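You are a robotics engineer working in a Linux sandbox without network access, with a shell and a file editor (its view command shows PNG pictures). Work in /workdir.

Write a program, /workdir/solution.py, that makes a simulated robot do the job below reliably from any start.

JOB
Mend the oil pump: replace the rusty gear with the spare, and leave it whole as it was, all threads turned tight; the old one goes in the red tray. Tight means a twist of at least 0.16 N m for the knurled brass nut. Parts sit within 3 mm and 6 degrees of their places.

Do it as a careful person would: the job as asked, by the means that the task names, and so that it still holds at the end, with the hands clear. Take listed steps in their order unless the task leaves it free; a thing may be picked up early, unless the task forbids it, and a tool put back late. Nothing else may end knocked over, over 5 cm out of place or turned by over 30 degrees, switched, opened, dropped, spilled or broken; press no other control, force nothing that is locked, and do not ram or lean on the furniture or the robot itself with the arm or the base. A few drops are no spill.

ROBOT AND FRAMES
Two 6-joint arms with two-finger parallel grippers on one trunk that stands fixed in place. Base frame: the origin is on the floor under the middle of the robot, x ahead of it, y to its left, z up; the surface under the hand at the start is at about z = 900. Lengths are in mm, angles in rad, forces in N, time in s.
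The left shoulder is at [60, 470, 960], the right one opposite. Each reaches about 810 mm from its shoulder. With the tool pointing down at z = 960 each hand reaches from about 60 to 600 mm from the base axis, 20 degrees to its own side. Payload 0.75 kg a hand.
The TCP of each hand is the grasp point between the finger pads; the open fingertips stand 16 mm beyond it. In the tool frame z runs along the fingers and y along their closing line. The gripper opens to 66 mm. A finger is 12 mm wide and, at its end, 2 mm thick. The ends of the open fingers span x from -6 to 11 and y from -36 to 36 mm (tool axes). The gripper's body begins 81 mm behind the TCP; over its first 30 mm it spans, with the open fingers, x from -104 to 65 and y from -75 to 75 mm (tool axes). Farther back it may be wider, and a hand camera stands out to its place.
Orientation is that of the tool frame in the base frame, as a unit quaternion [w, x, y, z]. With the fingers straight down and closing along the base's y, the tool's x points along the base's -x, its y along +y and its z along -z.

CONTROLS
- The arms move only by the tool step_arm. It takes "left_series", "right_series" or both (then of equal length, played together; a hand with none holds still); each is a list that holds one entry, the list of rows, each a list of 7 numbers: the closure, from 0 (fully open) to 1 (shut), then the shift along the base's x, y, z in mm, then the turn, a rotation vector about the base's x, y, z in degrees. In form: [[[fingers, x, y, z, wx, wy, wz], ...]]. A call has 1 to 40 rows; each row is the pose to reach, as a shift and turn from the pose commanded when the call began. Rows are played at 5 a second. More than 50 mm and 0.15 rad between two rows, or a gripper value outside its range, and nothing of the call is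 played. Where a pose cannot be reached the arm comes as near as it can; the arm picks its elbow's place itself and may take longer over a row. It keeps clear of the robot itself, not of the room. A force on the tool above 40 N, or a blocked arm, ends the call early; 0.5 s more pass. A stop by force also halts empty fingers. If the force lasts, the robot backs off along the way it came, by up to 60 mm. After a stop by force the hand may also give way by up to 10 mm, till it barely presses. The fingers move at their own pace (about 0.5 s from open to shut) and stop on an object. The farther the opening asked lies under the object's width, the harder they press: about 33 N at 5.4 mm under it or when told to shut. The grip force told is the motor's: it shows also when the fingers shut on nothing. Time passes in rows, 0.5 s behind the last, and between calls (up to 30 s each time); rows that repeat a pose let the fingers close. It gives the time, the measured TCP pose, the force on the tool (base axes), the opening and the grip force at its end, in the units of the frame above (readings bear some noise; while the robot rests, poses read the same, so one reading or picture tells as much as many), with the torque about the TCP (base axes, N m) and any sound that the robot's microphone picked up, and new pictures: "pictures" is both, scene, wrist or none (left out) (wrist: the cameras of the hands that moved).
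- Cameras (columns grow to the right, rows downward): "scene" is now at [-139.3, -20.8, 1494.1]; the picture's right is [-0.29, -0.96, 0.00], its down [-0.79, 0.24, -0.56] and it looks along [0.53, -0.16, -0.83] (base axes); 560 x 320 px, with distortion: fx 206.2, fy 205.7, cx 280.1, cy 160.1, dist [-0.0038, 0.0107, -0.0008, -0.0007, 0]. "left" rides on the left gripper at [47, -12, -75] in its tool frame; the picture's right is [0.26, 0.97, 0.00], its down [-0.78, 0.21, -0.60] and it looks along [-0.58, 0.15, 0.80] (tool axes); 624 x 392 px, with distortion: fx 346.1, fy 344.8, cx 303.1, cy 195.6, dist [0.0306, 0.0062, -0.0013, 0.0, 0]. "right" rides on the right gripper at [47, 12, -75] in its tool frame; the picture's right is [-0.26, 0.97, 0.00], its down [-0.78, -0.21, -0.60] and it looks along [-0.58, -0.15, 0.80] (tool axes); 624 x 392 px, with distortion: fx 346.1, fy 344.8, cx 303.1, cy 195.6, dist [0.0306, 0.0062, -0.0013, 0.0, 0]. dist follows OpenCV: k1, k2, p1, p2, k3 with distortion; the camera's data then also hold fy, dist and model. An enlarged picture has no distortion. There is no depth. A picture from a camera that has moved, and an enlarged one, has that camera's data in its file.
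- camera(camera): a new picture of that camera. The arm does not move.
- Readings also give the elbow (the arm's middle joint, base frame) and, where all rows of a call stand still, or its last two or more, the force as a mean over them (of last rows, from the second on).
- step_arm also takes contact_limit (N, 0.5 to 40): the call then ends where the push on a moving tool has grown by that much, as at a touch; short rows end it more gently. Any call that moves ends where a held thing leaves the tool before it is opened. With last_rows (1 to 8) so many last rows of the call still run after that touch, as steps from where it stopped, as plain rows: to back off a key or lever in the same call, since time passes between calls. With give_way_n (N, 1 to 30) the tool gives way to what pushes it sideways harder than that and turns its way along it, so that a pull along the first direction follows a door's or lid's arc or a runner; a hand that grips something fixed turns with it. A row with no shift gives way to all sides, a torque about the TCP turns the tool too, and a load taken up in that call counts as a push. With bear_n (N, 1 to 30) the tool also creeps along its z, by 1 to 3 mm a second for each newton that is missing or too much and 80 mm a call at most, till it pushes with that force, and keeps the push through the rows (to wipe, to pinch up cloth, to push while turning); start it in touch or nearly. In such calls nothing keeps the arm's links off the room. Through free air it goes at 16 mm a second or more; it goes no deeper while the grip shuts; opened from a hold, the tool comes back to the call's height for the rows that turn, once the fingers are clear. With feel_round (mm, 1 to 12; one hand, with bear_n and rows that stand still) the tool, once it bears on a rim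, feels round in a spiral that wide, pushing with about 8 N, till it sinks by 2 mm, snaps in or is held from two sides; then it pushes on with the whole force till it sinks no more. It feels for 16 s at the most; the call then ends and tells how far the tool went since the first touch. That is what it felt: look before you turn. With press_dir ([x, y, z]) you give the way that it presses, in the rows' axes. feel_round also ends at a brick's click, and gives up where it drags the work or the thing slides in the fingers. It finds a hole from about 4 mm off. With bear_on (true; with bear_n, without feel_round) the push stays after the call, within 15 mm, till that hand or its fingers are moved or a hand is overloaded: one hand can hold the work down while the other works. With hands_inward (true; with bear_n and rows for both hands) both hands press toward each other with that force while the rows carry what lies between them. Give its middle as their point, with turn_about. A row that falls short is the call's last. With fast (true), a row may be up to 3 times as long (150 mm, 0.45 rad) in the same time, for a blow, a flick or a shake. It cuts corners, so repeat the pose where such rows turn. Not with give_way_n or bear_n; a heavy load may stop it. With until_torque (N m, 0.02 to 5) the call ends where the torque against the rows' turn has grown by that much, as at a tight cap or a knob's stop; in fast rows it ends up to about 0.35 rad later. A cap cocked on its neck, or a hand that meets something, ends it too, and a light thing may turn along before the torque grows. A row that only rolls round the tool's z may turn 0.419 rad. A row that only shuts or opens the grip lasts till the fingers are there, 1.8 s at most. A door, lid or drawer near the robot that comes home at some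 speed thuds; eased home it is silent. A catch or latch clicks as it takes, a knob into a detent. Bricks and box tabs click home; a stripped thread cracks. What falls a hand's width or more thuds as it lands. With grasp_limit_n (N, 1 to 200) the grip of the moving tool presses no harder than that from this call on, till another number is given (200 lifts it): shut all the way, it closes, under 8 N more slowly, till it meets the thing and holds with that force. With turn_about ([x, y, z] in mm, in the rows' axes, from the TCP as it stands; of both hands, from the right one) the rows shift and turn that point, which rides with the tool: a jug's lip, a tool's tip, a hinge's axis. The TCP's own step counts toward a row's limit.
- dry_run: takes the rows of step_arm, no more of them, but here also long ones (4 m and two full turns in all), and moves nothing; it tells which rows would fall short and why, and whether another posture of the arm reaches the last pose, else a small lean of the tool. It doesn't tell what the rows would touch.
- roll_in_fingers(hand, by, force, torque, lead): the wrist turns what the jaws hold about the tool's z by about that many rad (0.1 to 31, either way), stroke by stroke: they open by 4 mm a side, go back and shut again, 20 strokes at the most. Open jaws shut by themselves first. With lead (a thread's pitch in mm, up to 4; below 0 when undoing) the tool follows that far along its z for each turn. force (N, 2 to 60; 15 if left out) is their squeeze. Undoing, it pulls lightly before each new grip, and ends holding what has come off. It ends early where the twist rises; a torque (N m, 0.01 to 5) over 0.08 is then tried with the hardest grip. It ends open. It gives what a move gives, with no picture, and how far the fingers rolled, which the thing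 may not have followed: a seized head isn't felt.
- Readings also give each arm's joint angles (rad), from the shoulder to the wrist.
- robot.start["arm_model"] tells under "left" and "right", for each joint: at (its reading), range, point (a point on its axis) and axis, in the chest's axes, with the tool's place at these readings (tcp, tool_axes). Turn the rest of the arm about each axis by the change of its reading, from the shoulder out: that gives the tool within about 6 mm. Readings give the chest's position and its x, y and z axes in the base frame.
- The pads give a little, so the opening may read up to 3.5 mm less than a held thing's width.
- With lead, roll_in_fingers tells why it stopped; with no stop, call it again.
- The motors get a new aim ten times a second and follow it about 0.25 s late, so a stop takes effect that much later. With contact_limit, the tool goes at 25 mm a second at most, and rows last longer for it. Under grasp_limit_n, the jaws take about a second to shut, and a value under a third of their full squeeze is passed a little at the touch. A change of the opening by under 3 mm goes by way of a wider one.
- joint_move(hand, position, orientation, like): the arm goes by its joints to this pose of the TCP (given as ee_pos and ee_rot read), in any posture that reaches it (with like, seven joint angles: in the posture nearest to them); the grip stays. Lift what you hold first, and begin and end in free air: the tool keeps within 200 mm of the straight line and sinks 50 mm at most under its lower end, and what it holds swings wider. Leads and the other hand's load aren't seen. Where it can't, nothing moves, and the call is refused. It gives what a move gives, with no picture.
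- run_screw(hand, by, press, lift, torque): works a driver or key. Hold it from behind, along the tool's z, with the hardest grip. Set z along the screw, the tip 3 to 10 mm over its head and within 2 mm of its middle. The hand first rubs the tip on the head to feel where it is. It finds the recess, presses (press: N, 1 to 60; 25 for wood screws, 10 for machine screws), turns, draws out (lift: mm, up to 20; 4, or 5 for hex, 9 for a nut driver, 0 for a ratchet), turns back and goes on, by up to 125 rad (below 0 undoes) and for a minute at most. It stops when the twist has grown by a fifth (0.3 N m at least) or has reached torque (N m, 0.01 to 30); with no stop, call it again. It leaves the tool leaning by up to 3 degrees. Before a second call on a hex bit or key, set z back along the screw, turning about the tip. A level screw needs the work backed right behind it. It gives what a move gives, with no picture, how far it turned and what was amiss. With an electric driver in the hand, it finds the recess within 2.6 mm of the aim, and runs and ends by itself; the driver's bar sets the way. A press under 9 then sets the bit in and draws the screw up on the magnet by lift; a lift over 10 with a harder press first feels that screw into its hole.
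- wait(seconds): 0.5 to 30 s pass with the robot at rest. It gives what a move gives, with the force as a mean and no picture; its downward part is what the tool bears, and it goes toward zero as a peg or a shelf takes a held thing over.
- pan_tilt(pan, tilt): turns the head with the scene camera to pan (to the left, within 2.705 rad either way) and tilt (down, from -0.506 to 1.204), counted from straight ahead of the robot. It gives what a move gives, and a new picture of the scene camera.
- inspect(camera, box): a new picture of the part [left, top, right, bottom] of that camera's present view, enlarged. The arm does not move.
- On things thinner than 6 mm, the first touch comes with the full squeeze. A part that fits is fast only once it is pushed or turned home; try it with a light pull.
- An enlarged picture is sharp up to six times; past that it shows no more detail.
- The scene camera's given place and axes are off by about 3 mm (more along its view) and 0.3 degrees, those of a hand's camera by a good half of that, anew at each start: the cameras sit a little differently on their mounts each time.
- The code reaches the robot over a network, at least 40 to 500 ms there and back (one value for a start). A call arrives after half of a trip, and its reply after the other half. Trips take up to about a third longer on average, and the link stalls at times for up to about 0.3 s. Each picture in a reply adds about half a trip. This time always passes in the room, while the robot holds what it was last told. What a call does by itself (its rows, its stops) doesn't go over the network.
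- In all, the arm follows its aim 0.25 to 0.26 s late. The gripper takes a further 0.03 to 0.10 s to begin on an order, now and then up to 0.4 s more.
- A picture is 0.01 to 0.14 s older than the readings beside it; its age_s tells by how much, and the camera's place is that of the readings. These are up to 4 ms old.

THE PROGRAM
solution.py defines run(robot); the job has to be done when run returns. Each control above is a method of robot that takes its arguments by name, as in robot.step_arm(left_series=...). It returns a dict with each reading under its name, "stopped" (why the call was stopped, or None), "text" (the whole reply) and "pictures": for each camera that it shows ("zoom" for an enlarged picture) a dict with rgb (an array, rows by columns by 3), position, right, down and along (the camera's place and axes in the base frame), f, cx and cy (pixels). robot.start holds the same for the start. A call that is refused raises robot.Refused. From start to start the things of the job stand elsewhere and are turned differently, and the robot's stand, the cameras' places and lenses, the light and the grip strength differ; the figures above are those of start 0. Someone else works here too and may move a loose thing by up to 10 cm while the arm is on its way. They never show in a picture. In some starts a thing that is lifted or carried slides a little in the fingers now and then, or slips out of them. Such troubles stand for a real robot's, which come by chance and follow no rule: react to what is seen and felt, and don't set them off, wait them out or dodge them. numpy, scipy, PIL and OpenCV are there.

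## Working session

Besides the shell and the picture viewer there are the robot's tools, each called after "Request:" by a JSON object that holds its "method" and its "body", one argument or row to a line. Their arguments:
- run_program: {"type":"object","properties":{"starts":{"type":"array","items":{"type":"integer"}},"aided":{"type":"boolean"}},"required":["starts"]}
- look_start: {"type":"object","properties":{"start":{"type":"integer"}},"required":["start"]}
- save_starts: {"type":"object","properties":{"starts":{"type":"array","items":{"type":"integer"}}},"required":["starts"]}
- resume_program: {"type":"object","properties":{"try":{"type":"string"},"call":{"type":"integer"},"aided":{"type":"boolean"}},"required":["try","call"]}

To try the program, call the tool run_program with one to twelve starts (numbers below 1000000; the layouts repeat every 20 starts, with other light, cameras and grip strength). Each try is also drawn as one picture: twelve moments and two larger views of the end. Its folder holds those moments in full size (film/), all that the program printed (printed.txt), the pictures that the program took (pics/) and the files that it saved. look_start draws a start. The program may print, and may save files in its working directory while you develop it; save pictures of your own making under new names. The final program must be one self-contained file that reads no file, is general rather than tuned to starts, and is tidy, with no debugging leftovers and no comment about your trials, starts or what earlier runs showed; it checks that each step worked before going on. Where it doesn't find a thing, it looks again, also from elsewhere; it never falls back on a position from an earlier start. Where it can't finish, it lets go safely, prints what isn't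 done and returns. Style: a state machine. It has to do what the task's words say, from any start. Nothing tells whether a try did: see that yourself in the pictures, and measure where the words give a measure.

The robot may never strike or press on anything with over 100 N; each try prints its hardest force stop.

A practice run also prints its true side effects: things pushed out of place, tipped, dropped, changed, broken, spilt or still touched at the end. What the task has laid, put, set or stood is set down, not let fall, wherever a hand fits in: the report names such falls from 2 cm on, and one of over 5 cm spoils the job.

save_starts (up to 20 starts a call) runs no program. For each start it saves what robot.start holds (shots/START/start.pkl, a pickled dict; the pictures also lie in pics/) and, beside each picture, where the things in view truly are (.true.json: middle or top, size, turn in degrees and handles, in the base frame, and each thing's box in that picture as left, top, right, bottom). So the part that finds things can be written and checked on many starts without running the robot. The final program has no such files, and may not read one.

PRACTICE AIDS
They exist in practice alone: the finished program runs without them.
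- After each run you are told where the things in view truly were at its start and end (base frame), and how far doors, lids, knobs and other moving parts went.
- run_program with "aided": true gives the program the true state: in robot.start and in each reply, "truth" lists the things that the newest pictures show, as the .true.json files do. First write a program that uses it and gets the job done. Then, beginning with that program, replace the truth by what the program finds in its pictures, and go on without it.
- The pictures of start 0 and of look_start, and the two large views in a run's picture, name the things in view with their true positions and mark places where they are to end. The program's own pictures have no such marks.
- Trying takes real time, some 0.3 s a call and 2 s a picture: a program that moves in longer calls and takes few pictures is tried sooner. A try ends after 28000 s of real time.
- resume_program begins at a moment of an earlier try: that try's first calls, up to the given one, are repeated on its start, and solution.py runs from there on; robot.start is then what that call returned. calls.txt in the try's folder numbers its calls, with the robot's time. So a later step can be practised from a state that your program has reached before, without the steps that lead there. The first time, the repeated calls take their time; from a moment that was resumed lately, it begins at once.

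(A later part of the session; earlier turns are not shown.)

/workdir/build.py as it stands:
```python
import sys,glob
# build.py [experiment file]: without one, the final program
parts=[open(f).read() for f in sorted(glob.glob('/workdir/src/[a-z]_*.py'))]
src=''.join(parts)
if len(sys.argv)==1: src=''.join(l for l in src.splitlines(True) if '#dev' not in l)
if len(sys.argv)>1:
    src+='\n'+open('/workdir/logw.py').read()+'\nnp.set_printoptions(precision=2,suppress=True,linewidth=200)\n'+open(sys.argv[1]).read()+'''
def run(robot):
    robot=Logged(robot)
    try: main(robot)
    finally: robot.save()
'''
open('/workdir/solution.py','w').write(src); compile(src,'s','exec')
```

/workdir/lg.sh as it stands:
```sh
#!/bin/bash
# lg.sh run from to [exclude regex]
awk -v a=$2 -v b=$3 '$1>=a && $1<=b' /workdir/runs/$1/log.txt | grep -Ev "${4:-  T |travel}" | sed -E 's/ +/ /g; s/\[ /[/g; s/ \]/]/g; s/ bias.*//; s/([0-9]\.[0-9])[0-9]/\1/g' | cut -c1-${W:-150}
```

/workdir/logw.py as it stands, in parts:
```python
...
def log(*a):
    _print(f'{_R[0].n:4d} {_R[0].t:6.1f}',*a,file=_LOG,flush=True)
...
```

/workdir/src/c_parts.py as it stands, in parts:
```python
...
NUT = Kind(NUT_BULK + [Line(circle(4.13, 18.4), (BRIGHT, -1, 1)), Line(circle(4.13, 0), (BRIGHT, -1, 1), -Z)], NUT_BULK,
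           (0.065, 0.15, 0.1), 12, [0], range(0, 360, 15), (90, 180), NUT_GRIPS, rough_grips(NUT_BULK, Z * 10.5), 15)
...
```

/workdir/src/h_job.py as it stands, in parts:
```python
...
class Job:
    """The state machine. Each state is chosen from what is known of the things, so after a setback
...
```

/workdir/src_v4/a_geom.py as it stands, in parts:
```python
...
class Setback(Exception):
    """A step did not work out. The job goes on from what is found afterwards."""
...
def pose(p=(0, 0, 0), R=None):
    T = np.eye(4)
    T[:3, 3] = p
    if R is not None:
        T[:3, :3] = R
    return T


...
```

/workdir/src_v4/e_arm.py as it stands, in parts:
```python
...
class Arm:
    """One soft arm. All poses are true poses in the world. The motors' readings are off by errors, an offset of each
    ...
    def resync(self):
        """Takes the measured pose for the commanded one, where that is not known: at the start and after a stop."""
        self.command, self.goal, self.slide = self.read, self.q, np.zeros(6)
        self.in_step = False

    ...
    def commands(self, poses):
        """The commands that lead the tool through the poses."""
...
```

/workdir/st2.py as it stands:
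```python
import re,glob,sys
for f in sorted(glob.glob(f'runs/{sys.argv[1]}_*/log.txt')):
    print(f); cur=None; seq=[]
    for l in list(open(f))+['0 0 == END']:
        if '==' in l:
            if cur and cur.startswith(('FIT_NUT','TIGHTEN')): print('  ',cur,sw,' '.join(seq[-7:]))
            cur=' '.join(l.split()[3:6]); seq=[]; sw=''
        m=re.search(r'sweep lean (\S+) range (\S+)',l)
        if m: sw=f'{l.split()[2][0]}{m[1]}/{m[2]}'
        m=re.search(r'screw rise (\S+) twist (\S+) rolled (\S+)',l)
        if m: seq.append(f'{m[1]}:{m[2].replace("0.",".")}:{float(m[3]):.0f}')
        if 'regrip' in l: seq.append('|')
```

```bash
cd /workdir; rm -rf src_v5; cp -r src src_v5; python st2.py 019 | grep -v FIT_NUT | sed -E 's/   TIGHTEN nut //; s/runs.019_//; s/.log.txt//' | cut -c1-120 | awk '/start/{printf "\n%s ",$0;next}{printf "[%s ",$2; for(i=3;i<=NF;i++){split($i,a,":"); printf "%s ",(a[2]==""?$i:a[2])}; printf "] "}'; echo; ./lg.sh 019_start45 596 680 "  T |creep|screw|regrip" | head -90
```

```text
start22 [r0/5.70 | .23 .43 ] [r0/3.42 | .17 .35 ] [r0/5.70 | .27 ] [r12/2.28 | .21 .04 .27 ] 
start28 [r0/5.70 | .33 ] [r0/5.70 | .13 .33 ] [r0/5.70 | .33 ] [r0/5.70 | .33 ] 
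start31 [r0/5.70 | .27 ] [r0/3.61 | .24 .39 ] [r0/5.70 | .40 ] [r18/1.14 | .33 ] 
start32 [r0/5.70 | .35 ] [r0/5.70 | .35 ] [r0/5.70 | .27 ] [r0/5.70 | .24 .37 ] 
start33 [l0/5.70 | .13 .37 ] [r0/5.70 | .07 .16 .36 ] [r0/5.70 | .18 .10 .22 .43 ] [l12/1.90 | .37 ] 
start34 [r0/5.70 | .32 ] [r0/5.70 | .25 .15 .15 .39 ] [r0/5.70 | .18 .35 ] [r0/5.70 | .08 .09 .38 ] 
start38 [r0/5.70 | .23 .38 ] [r0/5.70 | .33 ] [r0/5.70 | .26 ] [r18/1.33 | .05 .29 ] 
start39 [r0/5.70 | .23 .35 ] [r0/5.70 | .32 ] [r0/5.70 | .38 ] [r12/1.52 | .33 ] 
start40 [r0/5.70 | .25 .39 ] [r0/5.70 | .46 ] [r0/5.70 | .34 ] [r12/1.52 | .17 .37 ] 
start45 [l0/5.70 | .36 ] [r0/5.70 | .31 ] [r0/5.70 | .21 .37 ] [l12/2.28 | .31 ] 
start50 [r0/5.70 | .33 ] [r0/5.70 | .35 ] [r0/5.70 | .43 ] [r0/5.70 | .11 .39 ] 
start55 [r0/5.70 | .19 .34 ] [r0/3.61 | .13 .04 .39 ] [r0/5.70 | .29 ] [r12/2.66 | .29 ] 
 596 1074.2 settle [-1.3 1. -0.1] [-0.2 0.0 -0.0]
 597 1076.8 settle [0.1 0.1 -0.3] [-0.0 0.1 -0.0]
 599 1077.8 watch nut 2 45 0.8 slid 44 0.7 [-0.1 0.6 0.3 -0.0 0.4 -0.4]
 600 1079.5 right travel to [350. -84. 997.] room 16 of 3
 602 1084.1 watch nut 2 23 0.4 slid 39 0.6 [-3.5 -1.1 2.5 1.1 -10.9 2.5]
 602 1084.1 anchor 135 0.6 s11 saw [0.3 0.1 2.6 -0.6 -0.1 0.6] took [0.0 -0.3 1.6 -0.1 -0.1 0.5]
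 602 1084.1 line_up [0.7 -3.2 -7.5 -10.7 -2.9 2.1]
 603 1087.4 settle [0.1 0.7 4.0] [0.1 -0.3 0.]
 604 1090.1 settle [-0.3 0.3 0.3] [0.1 -0.1 -0.0]
 605 1090.1 watch nut 2 38 0.7 slid 41 0.7 [0.0 -0.0 -0.0 0. 0.0 0.0]
 605 1090.1 anchor 112 0.6 s5 saw [-0.5 -0.8 -1.1 0.5 -0.1 -0.4] took [-0.0 -0.1 -0.4 0.0 0.0 -0.1]
 605 1090.1 line_up [-0.2 0.4 0.6 0.0 -0.2 0.1]
 606 1091.3 probe 987.5 gone 3.6 lag -1.6 push 5.1 [-0.0 0.6]
 607 1092.1 probe 987.4 gone 0.1 lag 0.5 push 7.1 [-0.1 0.5]
 608 1093.1 probe 987.2 gone 0.1 lag 2.6 push 4.0 [-0.2 0.4]
 609 1093.9 probe 987.1 gone 0.1 lag 4.7 push 10.4 [-0.2 0.3]
 609 1093.9 nut rests at 2.3
 610 1096.6 wriggle 0 [1.3 0.5 2.2] [-7.8 -9.8 -0.5]
 611 1099.2 wriggle 1 [3.2 0.6 2.5] [-7. -10.2 -2.3]
 612 1101.9 wriggle 2 [0.9 2.0 0.7] [-8.1 -9.4 -3.6]
 613 1104.5 wriggle 3 [4.4 -0.6 1.9] [-6.9 -10.1 -3.5]
 614 1107.2 first [0.4 1.7 -0.9] [5. 6.3 4.9] [-0.2 0.2 0.] 20.1
 616 1108.8 probe 985.9 gone 1.0 lag 1.4 push 5.1 [0.1 1.4]
 617 1109.7 probe 988.6 gone 2.7 lag 1.1 push 6.1 [-0.3 0.7]
 618 1110.6 probe 991.4 gone 2.8 lag 0.6 push 5.6 [-0.7 0.2]
 619 1111.4 probe 994.2 gone 2.8 lag 0.1 push 5.3 [-0.6 0.4]
 620 1112.2 probe 996.3 gone 2.1 lag 0.4 push 4.7 [-0.8 -0.0]
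 621 1113.1 probe 997.3 gone 1.0 lag 1.7 push 5.4 [-0.6 0.2]
 621 1113.1 !! FIT_NUT: the nut 2 has not taken the thread
 624 1116.6 == FIT_NUT nut 2 cpu 73
 624 1116.6 right sweep lean 0 range 5.7
 624 1116.6 right travel to [349. -83. 1000.] room 15 of 3
 626 1124.4 watch nut 2 26 0.4 slid 43 0.6 [1.1 0.1 -1.2 0.5 -2.9 2.5]
 626 1124.4 anchor 117 0.7 s3 saw [-0.5 -0.8 -0.8 0.4 -0.2 -0.3] took [-0. -0.1 -0.3 0.0 0.0 -0.1]
 626 1124.4 line_up [0.1 1.7 -8.6 -3.0 -0.3 2.7]
 627 1127.6 settle [0.1 0.7 0.2] [-0.0 -0.2 -0.0]
 628 1130.3 settle [0.4 0.9 0.1] [-0.0 -0.0 0.2]
 629 1132.9 settle [-0.3 -0.6 -0.3] [-0.1 0.1 -0.0]
 630 1135.5 settle [-0.6 -0.1 2.4] [0.2 -0.1 -0.1]
 632 1136.5 watch nut 2 42 0.6 slid 43 0.6 [0.0 0.0 -0. -0. -0.0 -0.0]
 632 1136.5 anchor 104 0.6 s1 saw [-0.3 -0.1 -0.1 0.2 -0.2 -0.1] took [-0.0 0.0 -0.0 0.0 -0.0 -0.0]
 632 1136.5 line_up [0.2 0.5 1.5 0.3 -0.3 -0.0]
 633 1137.7 probe 988.3 gone 0.4 lag -0.9 push 2.7 [-0.4 -0.0]
 634 1138.5 probe 986.5 gone 1.8 lag -0.5 push 7.0 [-0.1 0.2]
 635 1139.3 probe 986.5 gone 0.0 lag 1.8 push 7.6 [-0.2 0.1]
 636 1140.2 probe 986.3 gone 0.2 lag 3.9 push 9.9 [-0.1 0.1]
 637 1141.0 probe 986.2 gone 0.1 lag 6.0 push 11.0 [-0.1 0.0]
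 637 1141.0 nut rests at 2.9
 638 1143.6 wriggle 0 [0.2 1.1 0.5] [-7. -9.7 -4.1]
 640 1145.4 probe 983.1 gone 0.8 lag 1.7 push 6.2 [-0.2 -0.0]
 641 1146.2 probe 983.0 gone 0.1 lag 4.0 push 6.8 [-0.2 -0.0]
 642 1147.1 probe 982.9 gone 0.0 lag 6.3 push 10.9 [-0.2 0.0]
 643 1149.7 first [0.2 0.2 0.0] [4.2 4.4 7.7] [-0.3 0.3 0.] 20.2
 645 1151.4 probe 984.1 gone 1.6 lag 0.7 push 5.4 [0.6 0.7]
 646 1152.2 probe 985.9 gone 1.8 lag 1.2 push 4.9 [0.0 0.4]
 647 1153.0 probe 987.6 gone 1.7 lag 1.9 push 5.5 [0.3 0.6]
 648 1153.9 probe 989.2 gone 1.6 lag 2.6 push 5.4 [0.2 0.1]
 649 1154.7 probe 991.6 gone 2.4 lag 2.5 push 5.7 [0.0 0.2]
 650 1155.5 probe 994.1 gone 2.5 lag 2.4 push 5.5 [0.0 0.1]
 650 1155.5 !! FIT_NUT: the nut 2 has not taken the thread
 653 1159.2 == FIT_NUT nut 2 cpu 75
 653 1159.2 park nut 2 at [330. -160. 900.] tilts (0,)
 653 1159.2 right travel to [332. -158. 945.] room 19 of 1
 655 1164.6 watch nut 2 32 0.5 slid 47 0.7 [1.4 0.2 0.1 0.6 5.4 -0.3]
 657 1165.7 watch nut 2 45 0.7 slid 47 0.7 [0.0 -0.0 0. -0. 0.0 0.]
 659 1167.7 probe 932.7 gone 2.5 lag 0.7 push 4.0 [-0.7 1.0]
 660 1168.6 probe 930.4 gone 2.3 lag 0.8 push 3.8 [-0.6 1.2]
 661 1169.5 probe 928.5 gone 1.9 lag 1.3 push 2.2 [-0.7 1.0]
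 662 1170.3 probe 926.4 gone 2.1 lag 1.6 push 3.4 [-0.7 1.2]
 663 1171.1 probe 923.8 gone 2.6 lag 1.4 push 3.3 [-0.7 1.1]
 664 1172.0 probe 923.4 gone 0.4 lag 3.4 push 9.8 [-1.1 1.1]
 665 1172.8 probe 923.1 gone 0.2 lag 5.6 push 16.1 [-1.2 1.1]
 669 1176.3 sight nut 2 57 0.8 [-0.4 0.4 1.2 1.0 -0.1 -0.6]
 669 1176.3 s1 took [-0.0 -0.0 -0.2 -0.0 0.0 -0.] thing [-0.2 0.3 -0.8 -0.0 0.0 -1.7]
 669 1176.3 right travel to [307. -57. 1031.] room 20 of 1
 672 1179.8 anchor 291 0.7 s1 saw [-0.1 0.9 0.8 0.0 -0.0 -0.1] took [-0.1 0.6 0.7 0.1 -0.0 -0.0]
 672 1179.8 right sweep lean 0 range 5.7
 673 1182.7 right travel to [331. -160. 965.] room 20 of 1
 675 1184.5 sight nut 2 59 0.8 [-0.4 0.0 2.2 -0.4 0.4 1.4]
 675 1184.5 s2 took [-0.1 -0.1 -0.4 -0.0 0.0 -0.] thing [-0.0 0.3 0.0 -0.0 0.0 1.5]
 675 1184.5 right picks nut 2 lean 0 roll 0.0 effort 0
 677 1186.3 sight nut 2 67 0.8 [-0.7 -0.2 0.9 -0.0 0.9 -0.7]
 677 1186.3 s1 took [-0.1 -0.1 -0.3 -0.0 0.0 -0.] thing [-0.5 -0.1 0.0 -0.0 0.0 -0.1]
 678 1189.4 settle [-1.1 0.5 -1.7] [-0.4 0.2 -0.1]
 679 1192.1 settle [0.0 0.3 -0.6] [-0.1 0.1 0.1]
```

```bash
cd /workdir && ./lg.sh 019_start38 48 80 "  T |creep|regrip" | head -40;  ./lg.sh 019_start38 858 905 "  T |creep|screw|regrip" | head -60
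```

```text
 48 110.0 settle [-0.1 0.6 0.6] [0.0 -0.1 0.0]
 50 115.3 undo [0.2 -0.0 0.7] [2.6 4.4 0.2] [0.1 -0.1 -0.0] 20.1
 54 125.8 undo [-0.3 -0.4 -1.0] [5.8 7.3 2.6] [-0.1 0.1 0.0] 19.9
 56 128.0 probe 982.3 gone 1.1 lag 2.2 push 4.8 [0.2 0.4]
 57 129.1 probe 984.6 gone 2.3 lag 2.3 push 4.9 [0. 0.3]
 58 130.2 probe 988.8 gone 4.2 lag 0.4 push 5.5 [0.2 0.4]
 59 131.5 probe 994.4 gone 5.6 lag -2.9 push 5.7 [0.3 0.6]
 60 132.6 probe 997.2 gone 2.8 lag -3.3 push 5.9 [0.6 0.8]
 61 133.7 probe 999.5 gone 2.3 lag -3.3 push 4.4 [0.7 1.0]
 62 135.4 !! UNDO_NUT: the nut 1 slipped out of the fingers
 65 139.1 == FIND nut 1 cpu 10
 65 139.1 right travel to [387. -82. 1043.] room 20 of 1
 68 146.2 anchor 445 0.7 s2 saw [-0.1 -0.7 0.5 -0. 0.1 -0.0] took [-0.1 -0.6 0.3 -0.0 0.0 -0.0]
 68 146.2 gauge nut 1 46 0.8 [0.1 0.1 7.1 -0.1 0.0 1.0]
 68 146.2 == UNDO_NUT nut 1 cpu 11
 68 146.2 right sweep lean 0 range 5.7
 69 149.3 right travel to [408. -56. 1025.] room 20 of 1
 71 153.3 anchor 262 0.6 s7 saw [-0.1 2.2 -1.6 -0.6 -0.2 -0.1] took [0. 0.8 -0.7 -0.0 -0.0 -0.0]
 71 153.3 gauge nut 1 57 0.9 [0.5 -0.5 4.7 0.1 0.1 -0.0]
 73 156.0 anchor 336 0.7 s3 saw [-0.3 -0.4 0.6 0.1 -0.0 0.0] took [-0.1 -0.2 0.3 0.0 -0.0 0.0]
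 74 159.8 settle [0.1 0.2 2.7] [0.3 -0.2 -0.0]
 78 166.4 settle [-0.1 -0.7 3.1] [0.3 -0.1 -0.2]
 858 1582.2 settle [0.2 0.4 0.4] [0.1 -0.0 0.1]
 860 1583.5 watch nut 4 50 0.7 slid 52 0.7 [0.5 0.2 0.2 -0.0 -0.0 -0.2]
 861 1585.9 right travel to [480. -47. 998.] room 20 of 5
 863 1590.0 watch nut 4 52 0.7 slid 53 0.7 [0.0 -0.0 0.0 -0. -0.0 0.]
 863 1590.0 anchor 200 0.8 s4 saw [-0.8 -0.4 0.9 -0.2 0.2 0.4] took [-0.8 -0.5 0.7 -0.1 0.0 0.2]
 863 1590.0 line_up [0.9 1.6 -17.7 0.0 0.6 0.0]
 864 1594.0 settle [1.5 -0.4 -2.2] [0.1 0.0 -0.1]
 865 1596.9 settle [-0.0 -0.5 -1.3] [-0.1 0.2 -0.1]
 866 1596.9 watch nut 4 43 0.6 slid 48 0.7 [-0.0 0.1 0.0 0. 0.0 -0.0]
 866 1596.9 anchor 199 0.7 s2 saw [0.4 -0.2 -0.1 0.3 0.5 0.2] took [0.0 0. -0.0 0.0 0.0 0.0]
 866 1596.9 line_up [0.1 -0.6 -1.2 -0.1 0.2 -0.2]
 867 1599.0 probe 987.0 gone 4.2 lag -0.6 push 6.4 [-0.1 -0.5]
 868 1600.3 probe 987.0 gone 0.0 lag 1.6 push -0.7 [-0.2 -0.5]
 869 1601.4 probe 987.1 gone -0.0 lag 3.9 push 7.7 [-0. -0.3]
 870 1602.5 probe 986.9 gone 0.1 lag 6.1 push 9.1 [-0.1 -0.4]
 870 1602.5 nut rests at 4.0
 871 1605.4 wriggle 0 [0.7 1.2 4.1] [-11.3 -10.9 2.4]
 872 1608.3 wriggle 1 [1.5 1.7 4.2] [-14. -12. 2.5]
 873 1611.2 wriggle 2 [1.6 2.1 4.1] [-13.4 -12. 1.9]
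 874 1614.2 wriggle 3 [1.5 2.4 4.0] [-13. -12.4 1.9]
 875 1616.5 first [-3.4 1.5 -3.8] [-5.9 -9.6 0.3] [0.2 -0.0 0.1] 19.9
 877 1618.7 probe 987.1 gone 0.1 lag 1.8 push -1.5 [0.4 -0.8]
 878 1619.8 probe 988.5 gone 1.5 lag 2.7 push 4.6 [0.8 -0.3]
 879 1620.9 probe 990.6 gone 2.0 lag 3.0 push 5.5 [0.4 -0.6]
 880 1622.0 probe 992.5 gone 1.9 lag 3.4 push 4.0 [1.0 -0.3]
 881 1623.1 probe 995.4 gone 2.9 lag 2.8 push 3.3 [0.0 -0.9]
 882 1624.2 probe 998.0 gone 2.6 lag 2.6 push 6.0 [0.4 -0.7]
 882 1624.2 !! FIT_NUT: the nut 4 has not taken the thread
 885 1628.6 == FIT_NUT nut 4 cpu 68
 885 1628.6 right sweep lean 18 range 1.5
 885 1628.6 right travel to [480. -47. 998.] room 16 of 3
 887 1633.5 watch nut 4 44 0.6 slid 48 0.7 [-0.0 0. 0.0 0.0 0.0 -0.0]
 887 1633.5 anchor 204 0.8 s4 saw [0.6 -1.4 0.2 1.0 0.8 0.1] took [-0.1 -0.2 0.2 0.0 0.1 0.0]
 887 1633.5 line_up [0.6 0.0 -8.4 0.3 -0.1 -0.1]
 888 1637.2 settle [1.6 -0.6 -3.5] [0.1 0.2 -0.3]
 889 1640.2 settle [1.0 -2.0 2.3] [0.1 -0.1 -0.0]
 890 1643.1 settle [-0.2 1.6 4.7] [0.4 -0.3 0.1]
 891 1646.0 settle [-1.3 -0.5 2.1] [-0.2 -0.0 0.1]
 893 1647.1 watch nut 4 43 0.6 slid 50 0.7 [-0.6 -0.5 1.3 0.4 -0.7 -0.0]
 893 1647.1 anchor 194 0.7 s1 saw [0.0 0.2 0.1 0.1 0.1 0.0] took [0. 0.1 0.0 0.0 0.0 0.0]
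 893 1647.1 line_up [-0.9 -0.6 0.9 -0.7 0.2 0.1]
 894 1651.0 settle [-0.3 0.6 3.7] [0.4 -0.1 -0.0]
 895 1653.8 settle [-0.1 0.9 3.0] [0.1 -0.1 0.1]
 896 1656.8 settle [0.2 -0.3 -1.6] [0.0 -0.0 0.0]
 897 1656.8 watch nut 4 49 0.7 slid 49 0.7 [0.0 0. 0. 0. 0.0 -0.]
 897 1656.8 anchor 200 0.7 s2 saw [0.6 -0.4 -0.0 0.6 0.3 0.0] took [0.0 0.0 -0.0 0.0 0.0 -0.0]
 897 1656.8 line_up [0.2 -0.3 -1.6 0.0 -0.0 0.0]
 898 1658.8 probe 989.3 gone 3.4 lag 0.5 push 3.1 [0.1 -0.2]
 899 1659.9 probe 988.1 gone 1.2 lag 1.5 push 3.3 [-0.2 -0.6]
 900 1661.0 probe 987.2 gone 0.8 lag 2.9 push 4.7 [0.2 -0.4]
 901 1662.2 probe 988.5 gone -1.3 lag 6.5 push -3.1 [0.0 -0.0]
 902 1663.3 probe 990.1 gone -1.6 lag 10.3 push 3.3 [-0.5 -0.4]
 902 1663.3 nut rests at 6.0
 903 1666.2 wriggle 0 [0.6 -0.7 0.1] [-14. -13.7 -6.6]
 905 1668.4 probe 984.2 gone 1.1 lag 2.4 push 3.8 [0.1 -0.2]
```

```bash
cd /workdir && cat > ex/drops2.py <<'E'
# whole job, with the fingers opened on purpose at random moments with a load, to exercise the recovery
import sys as _sys
def main(robot):
    rng=np.random.default_rng(int(abs(sum(robot.start['left_ee_pos'])*1000+robot.start['pictures']['scene']['position'][0]*100))); left=[2]; seen=set()
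    play=Arm.play
    def dropping(self,commands,**k):
        th=self.load; names=[]; f=_sys._getframe(1)
        while f and len(names)<4: names.append(f.f_code.co_name); f=f.f_back
        w={'travel':1,'lift':2,'move':1,'settle':.25,'probe':1.}
        w=max([w.get(n,0) for n in names[:2]]) if 'comes_along' not in names else 0
        if th and left[0] and th.name not in seen and rng.random()<w*len(commands)*(0.0022 if th.kind is NUT else 0.005):
            j=int(rng.integers(0,len(commands)))+1; play(self,commands[:j],**k); left[0]-=1; seen.add(th.name)
            log('!! TEST RELEASE',th.name,names,(self.pose@self.grip.held)[:3,3]); self.opening=min(66,self.width+10); play(self,[self.command]*2,grasp_limit_n=200)
            self.resync(); raise Setback('test release')
        play(self,commands,**k)
    Arm.play=dropping
    Job(robot).run()
E
python build.py ex/drops2.py
```

```text
(no output)
```

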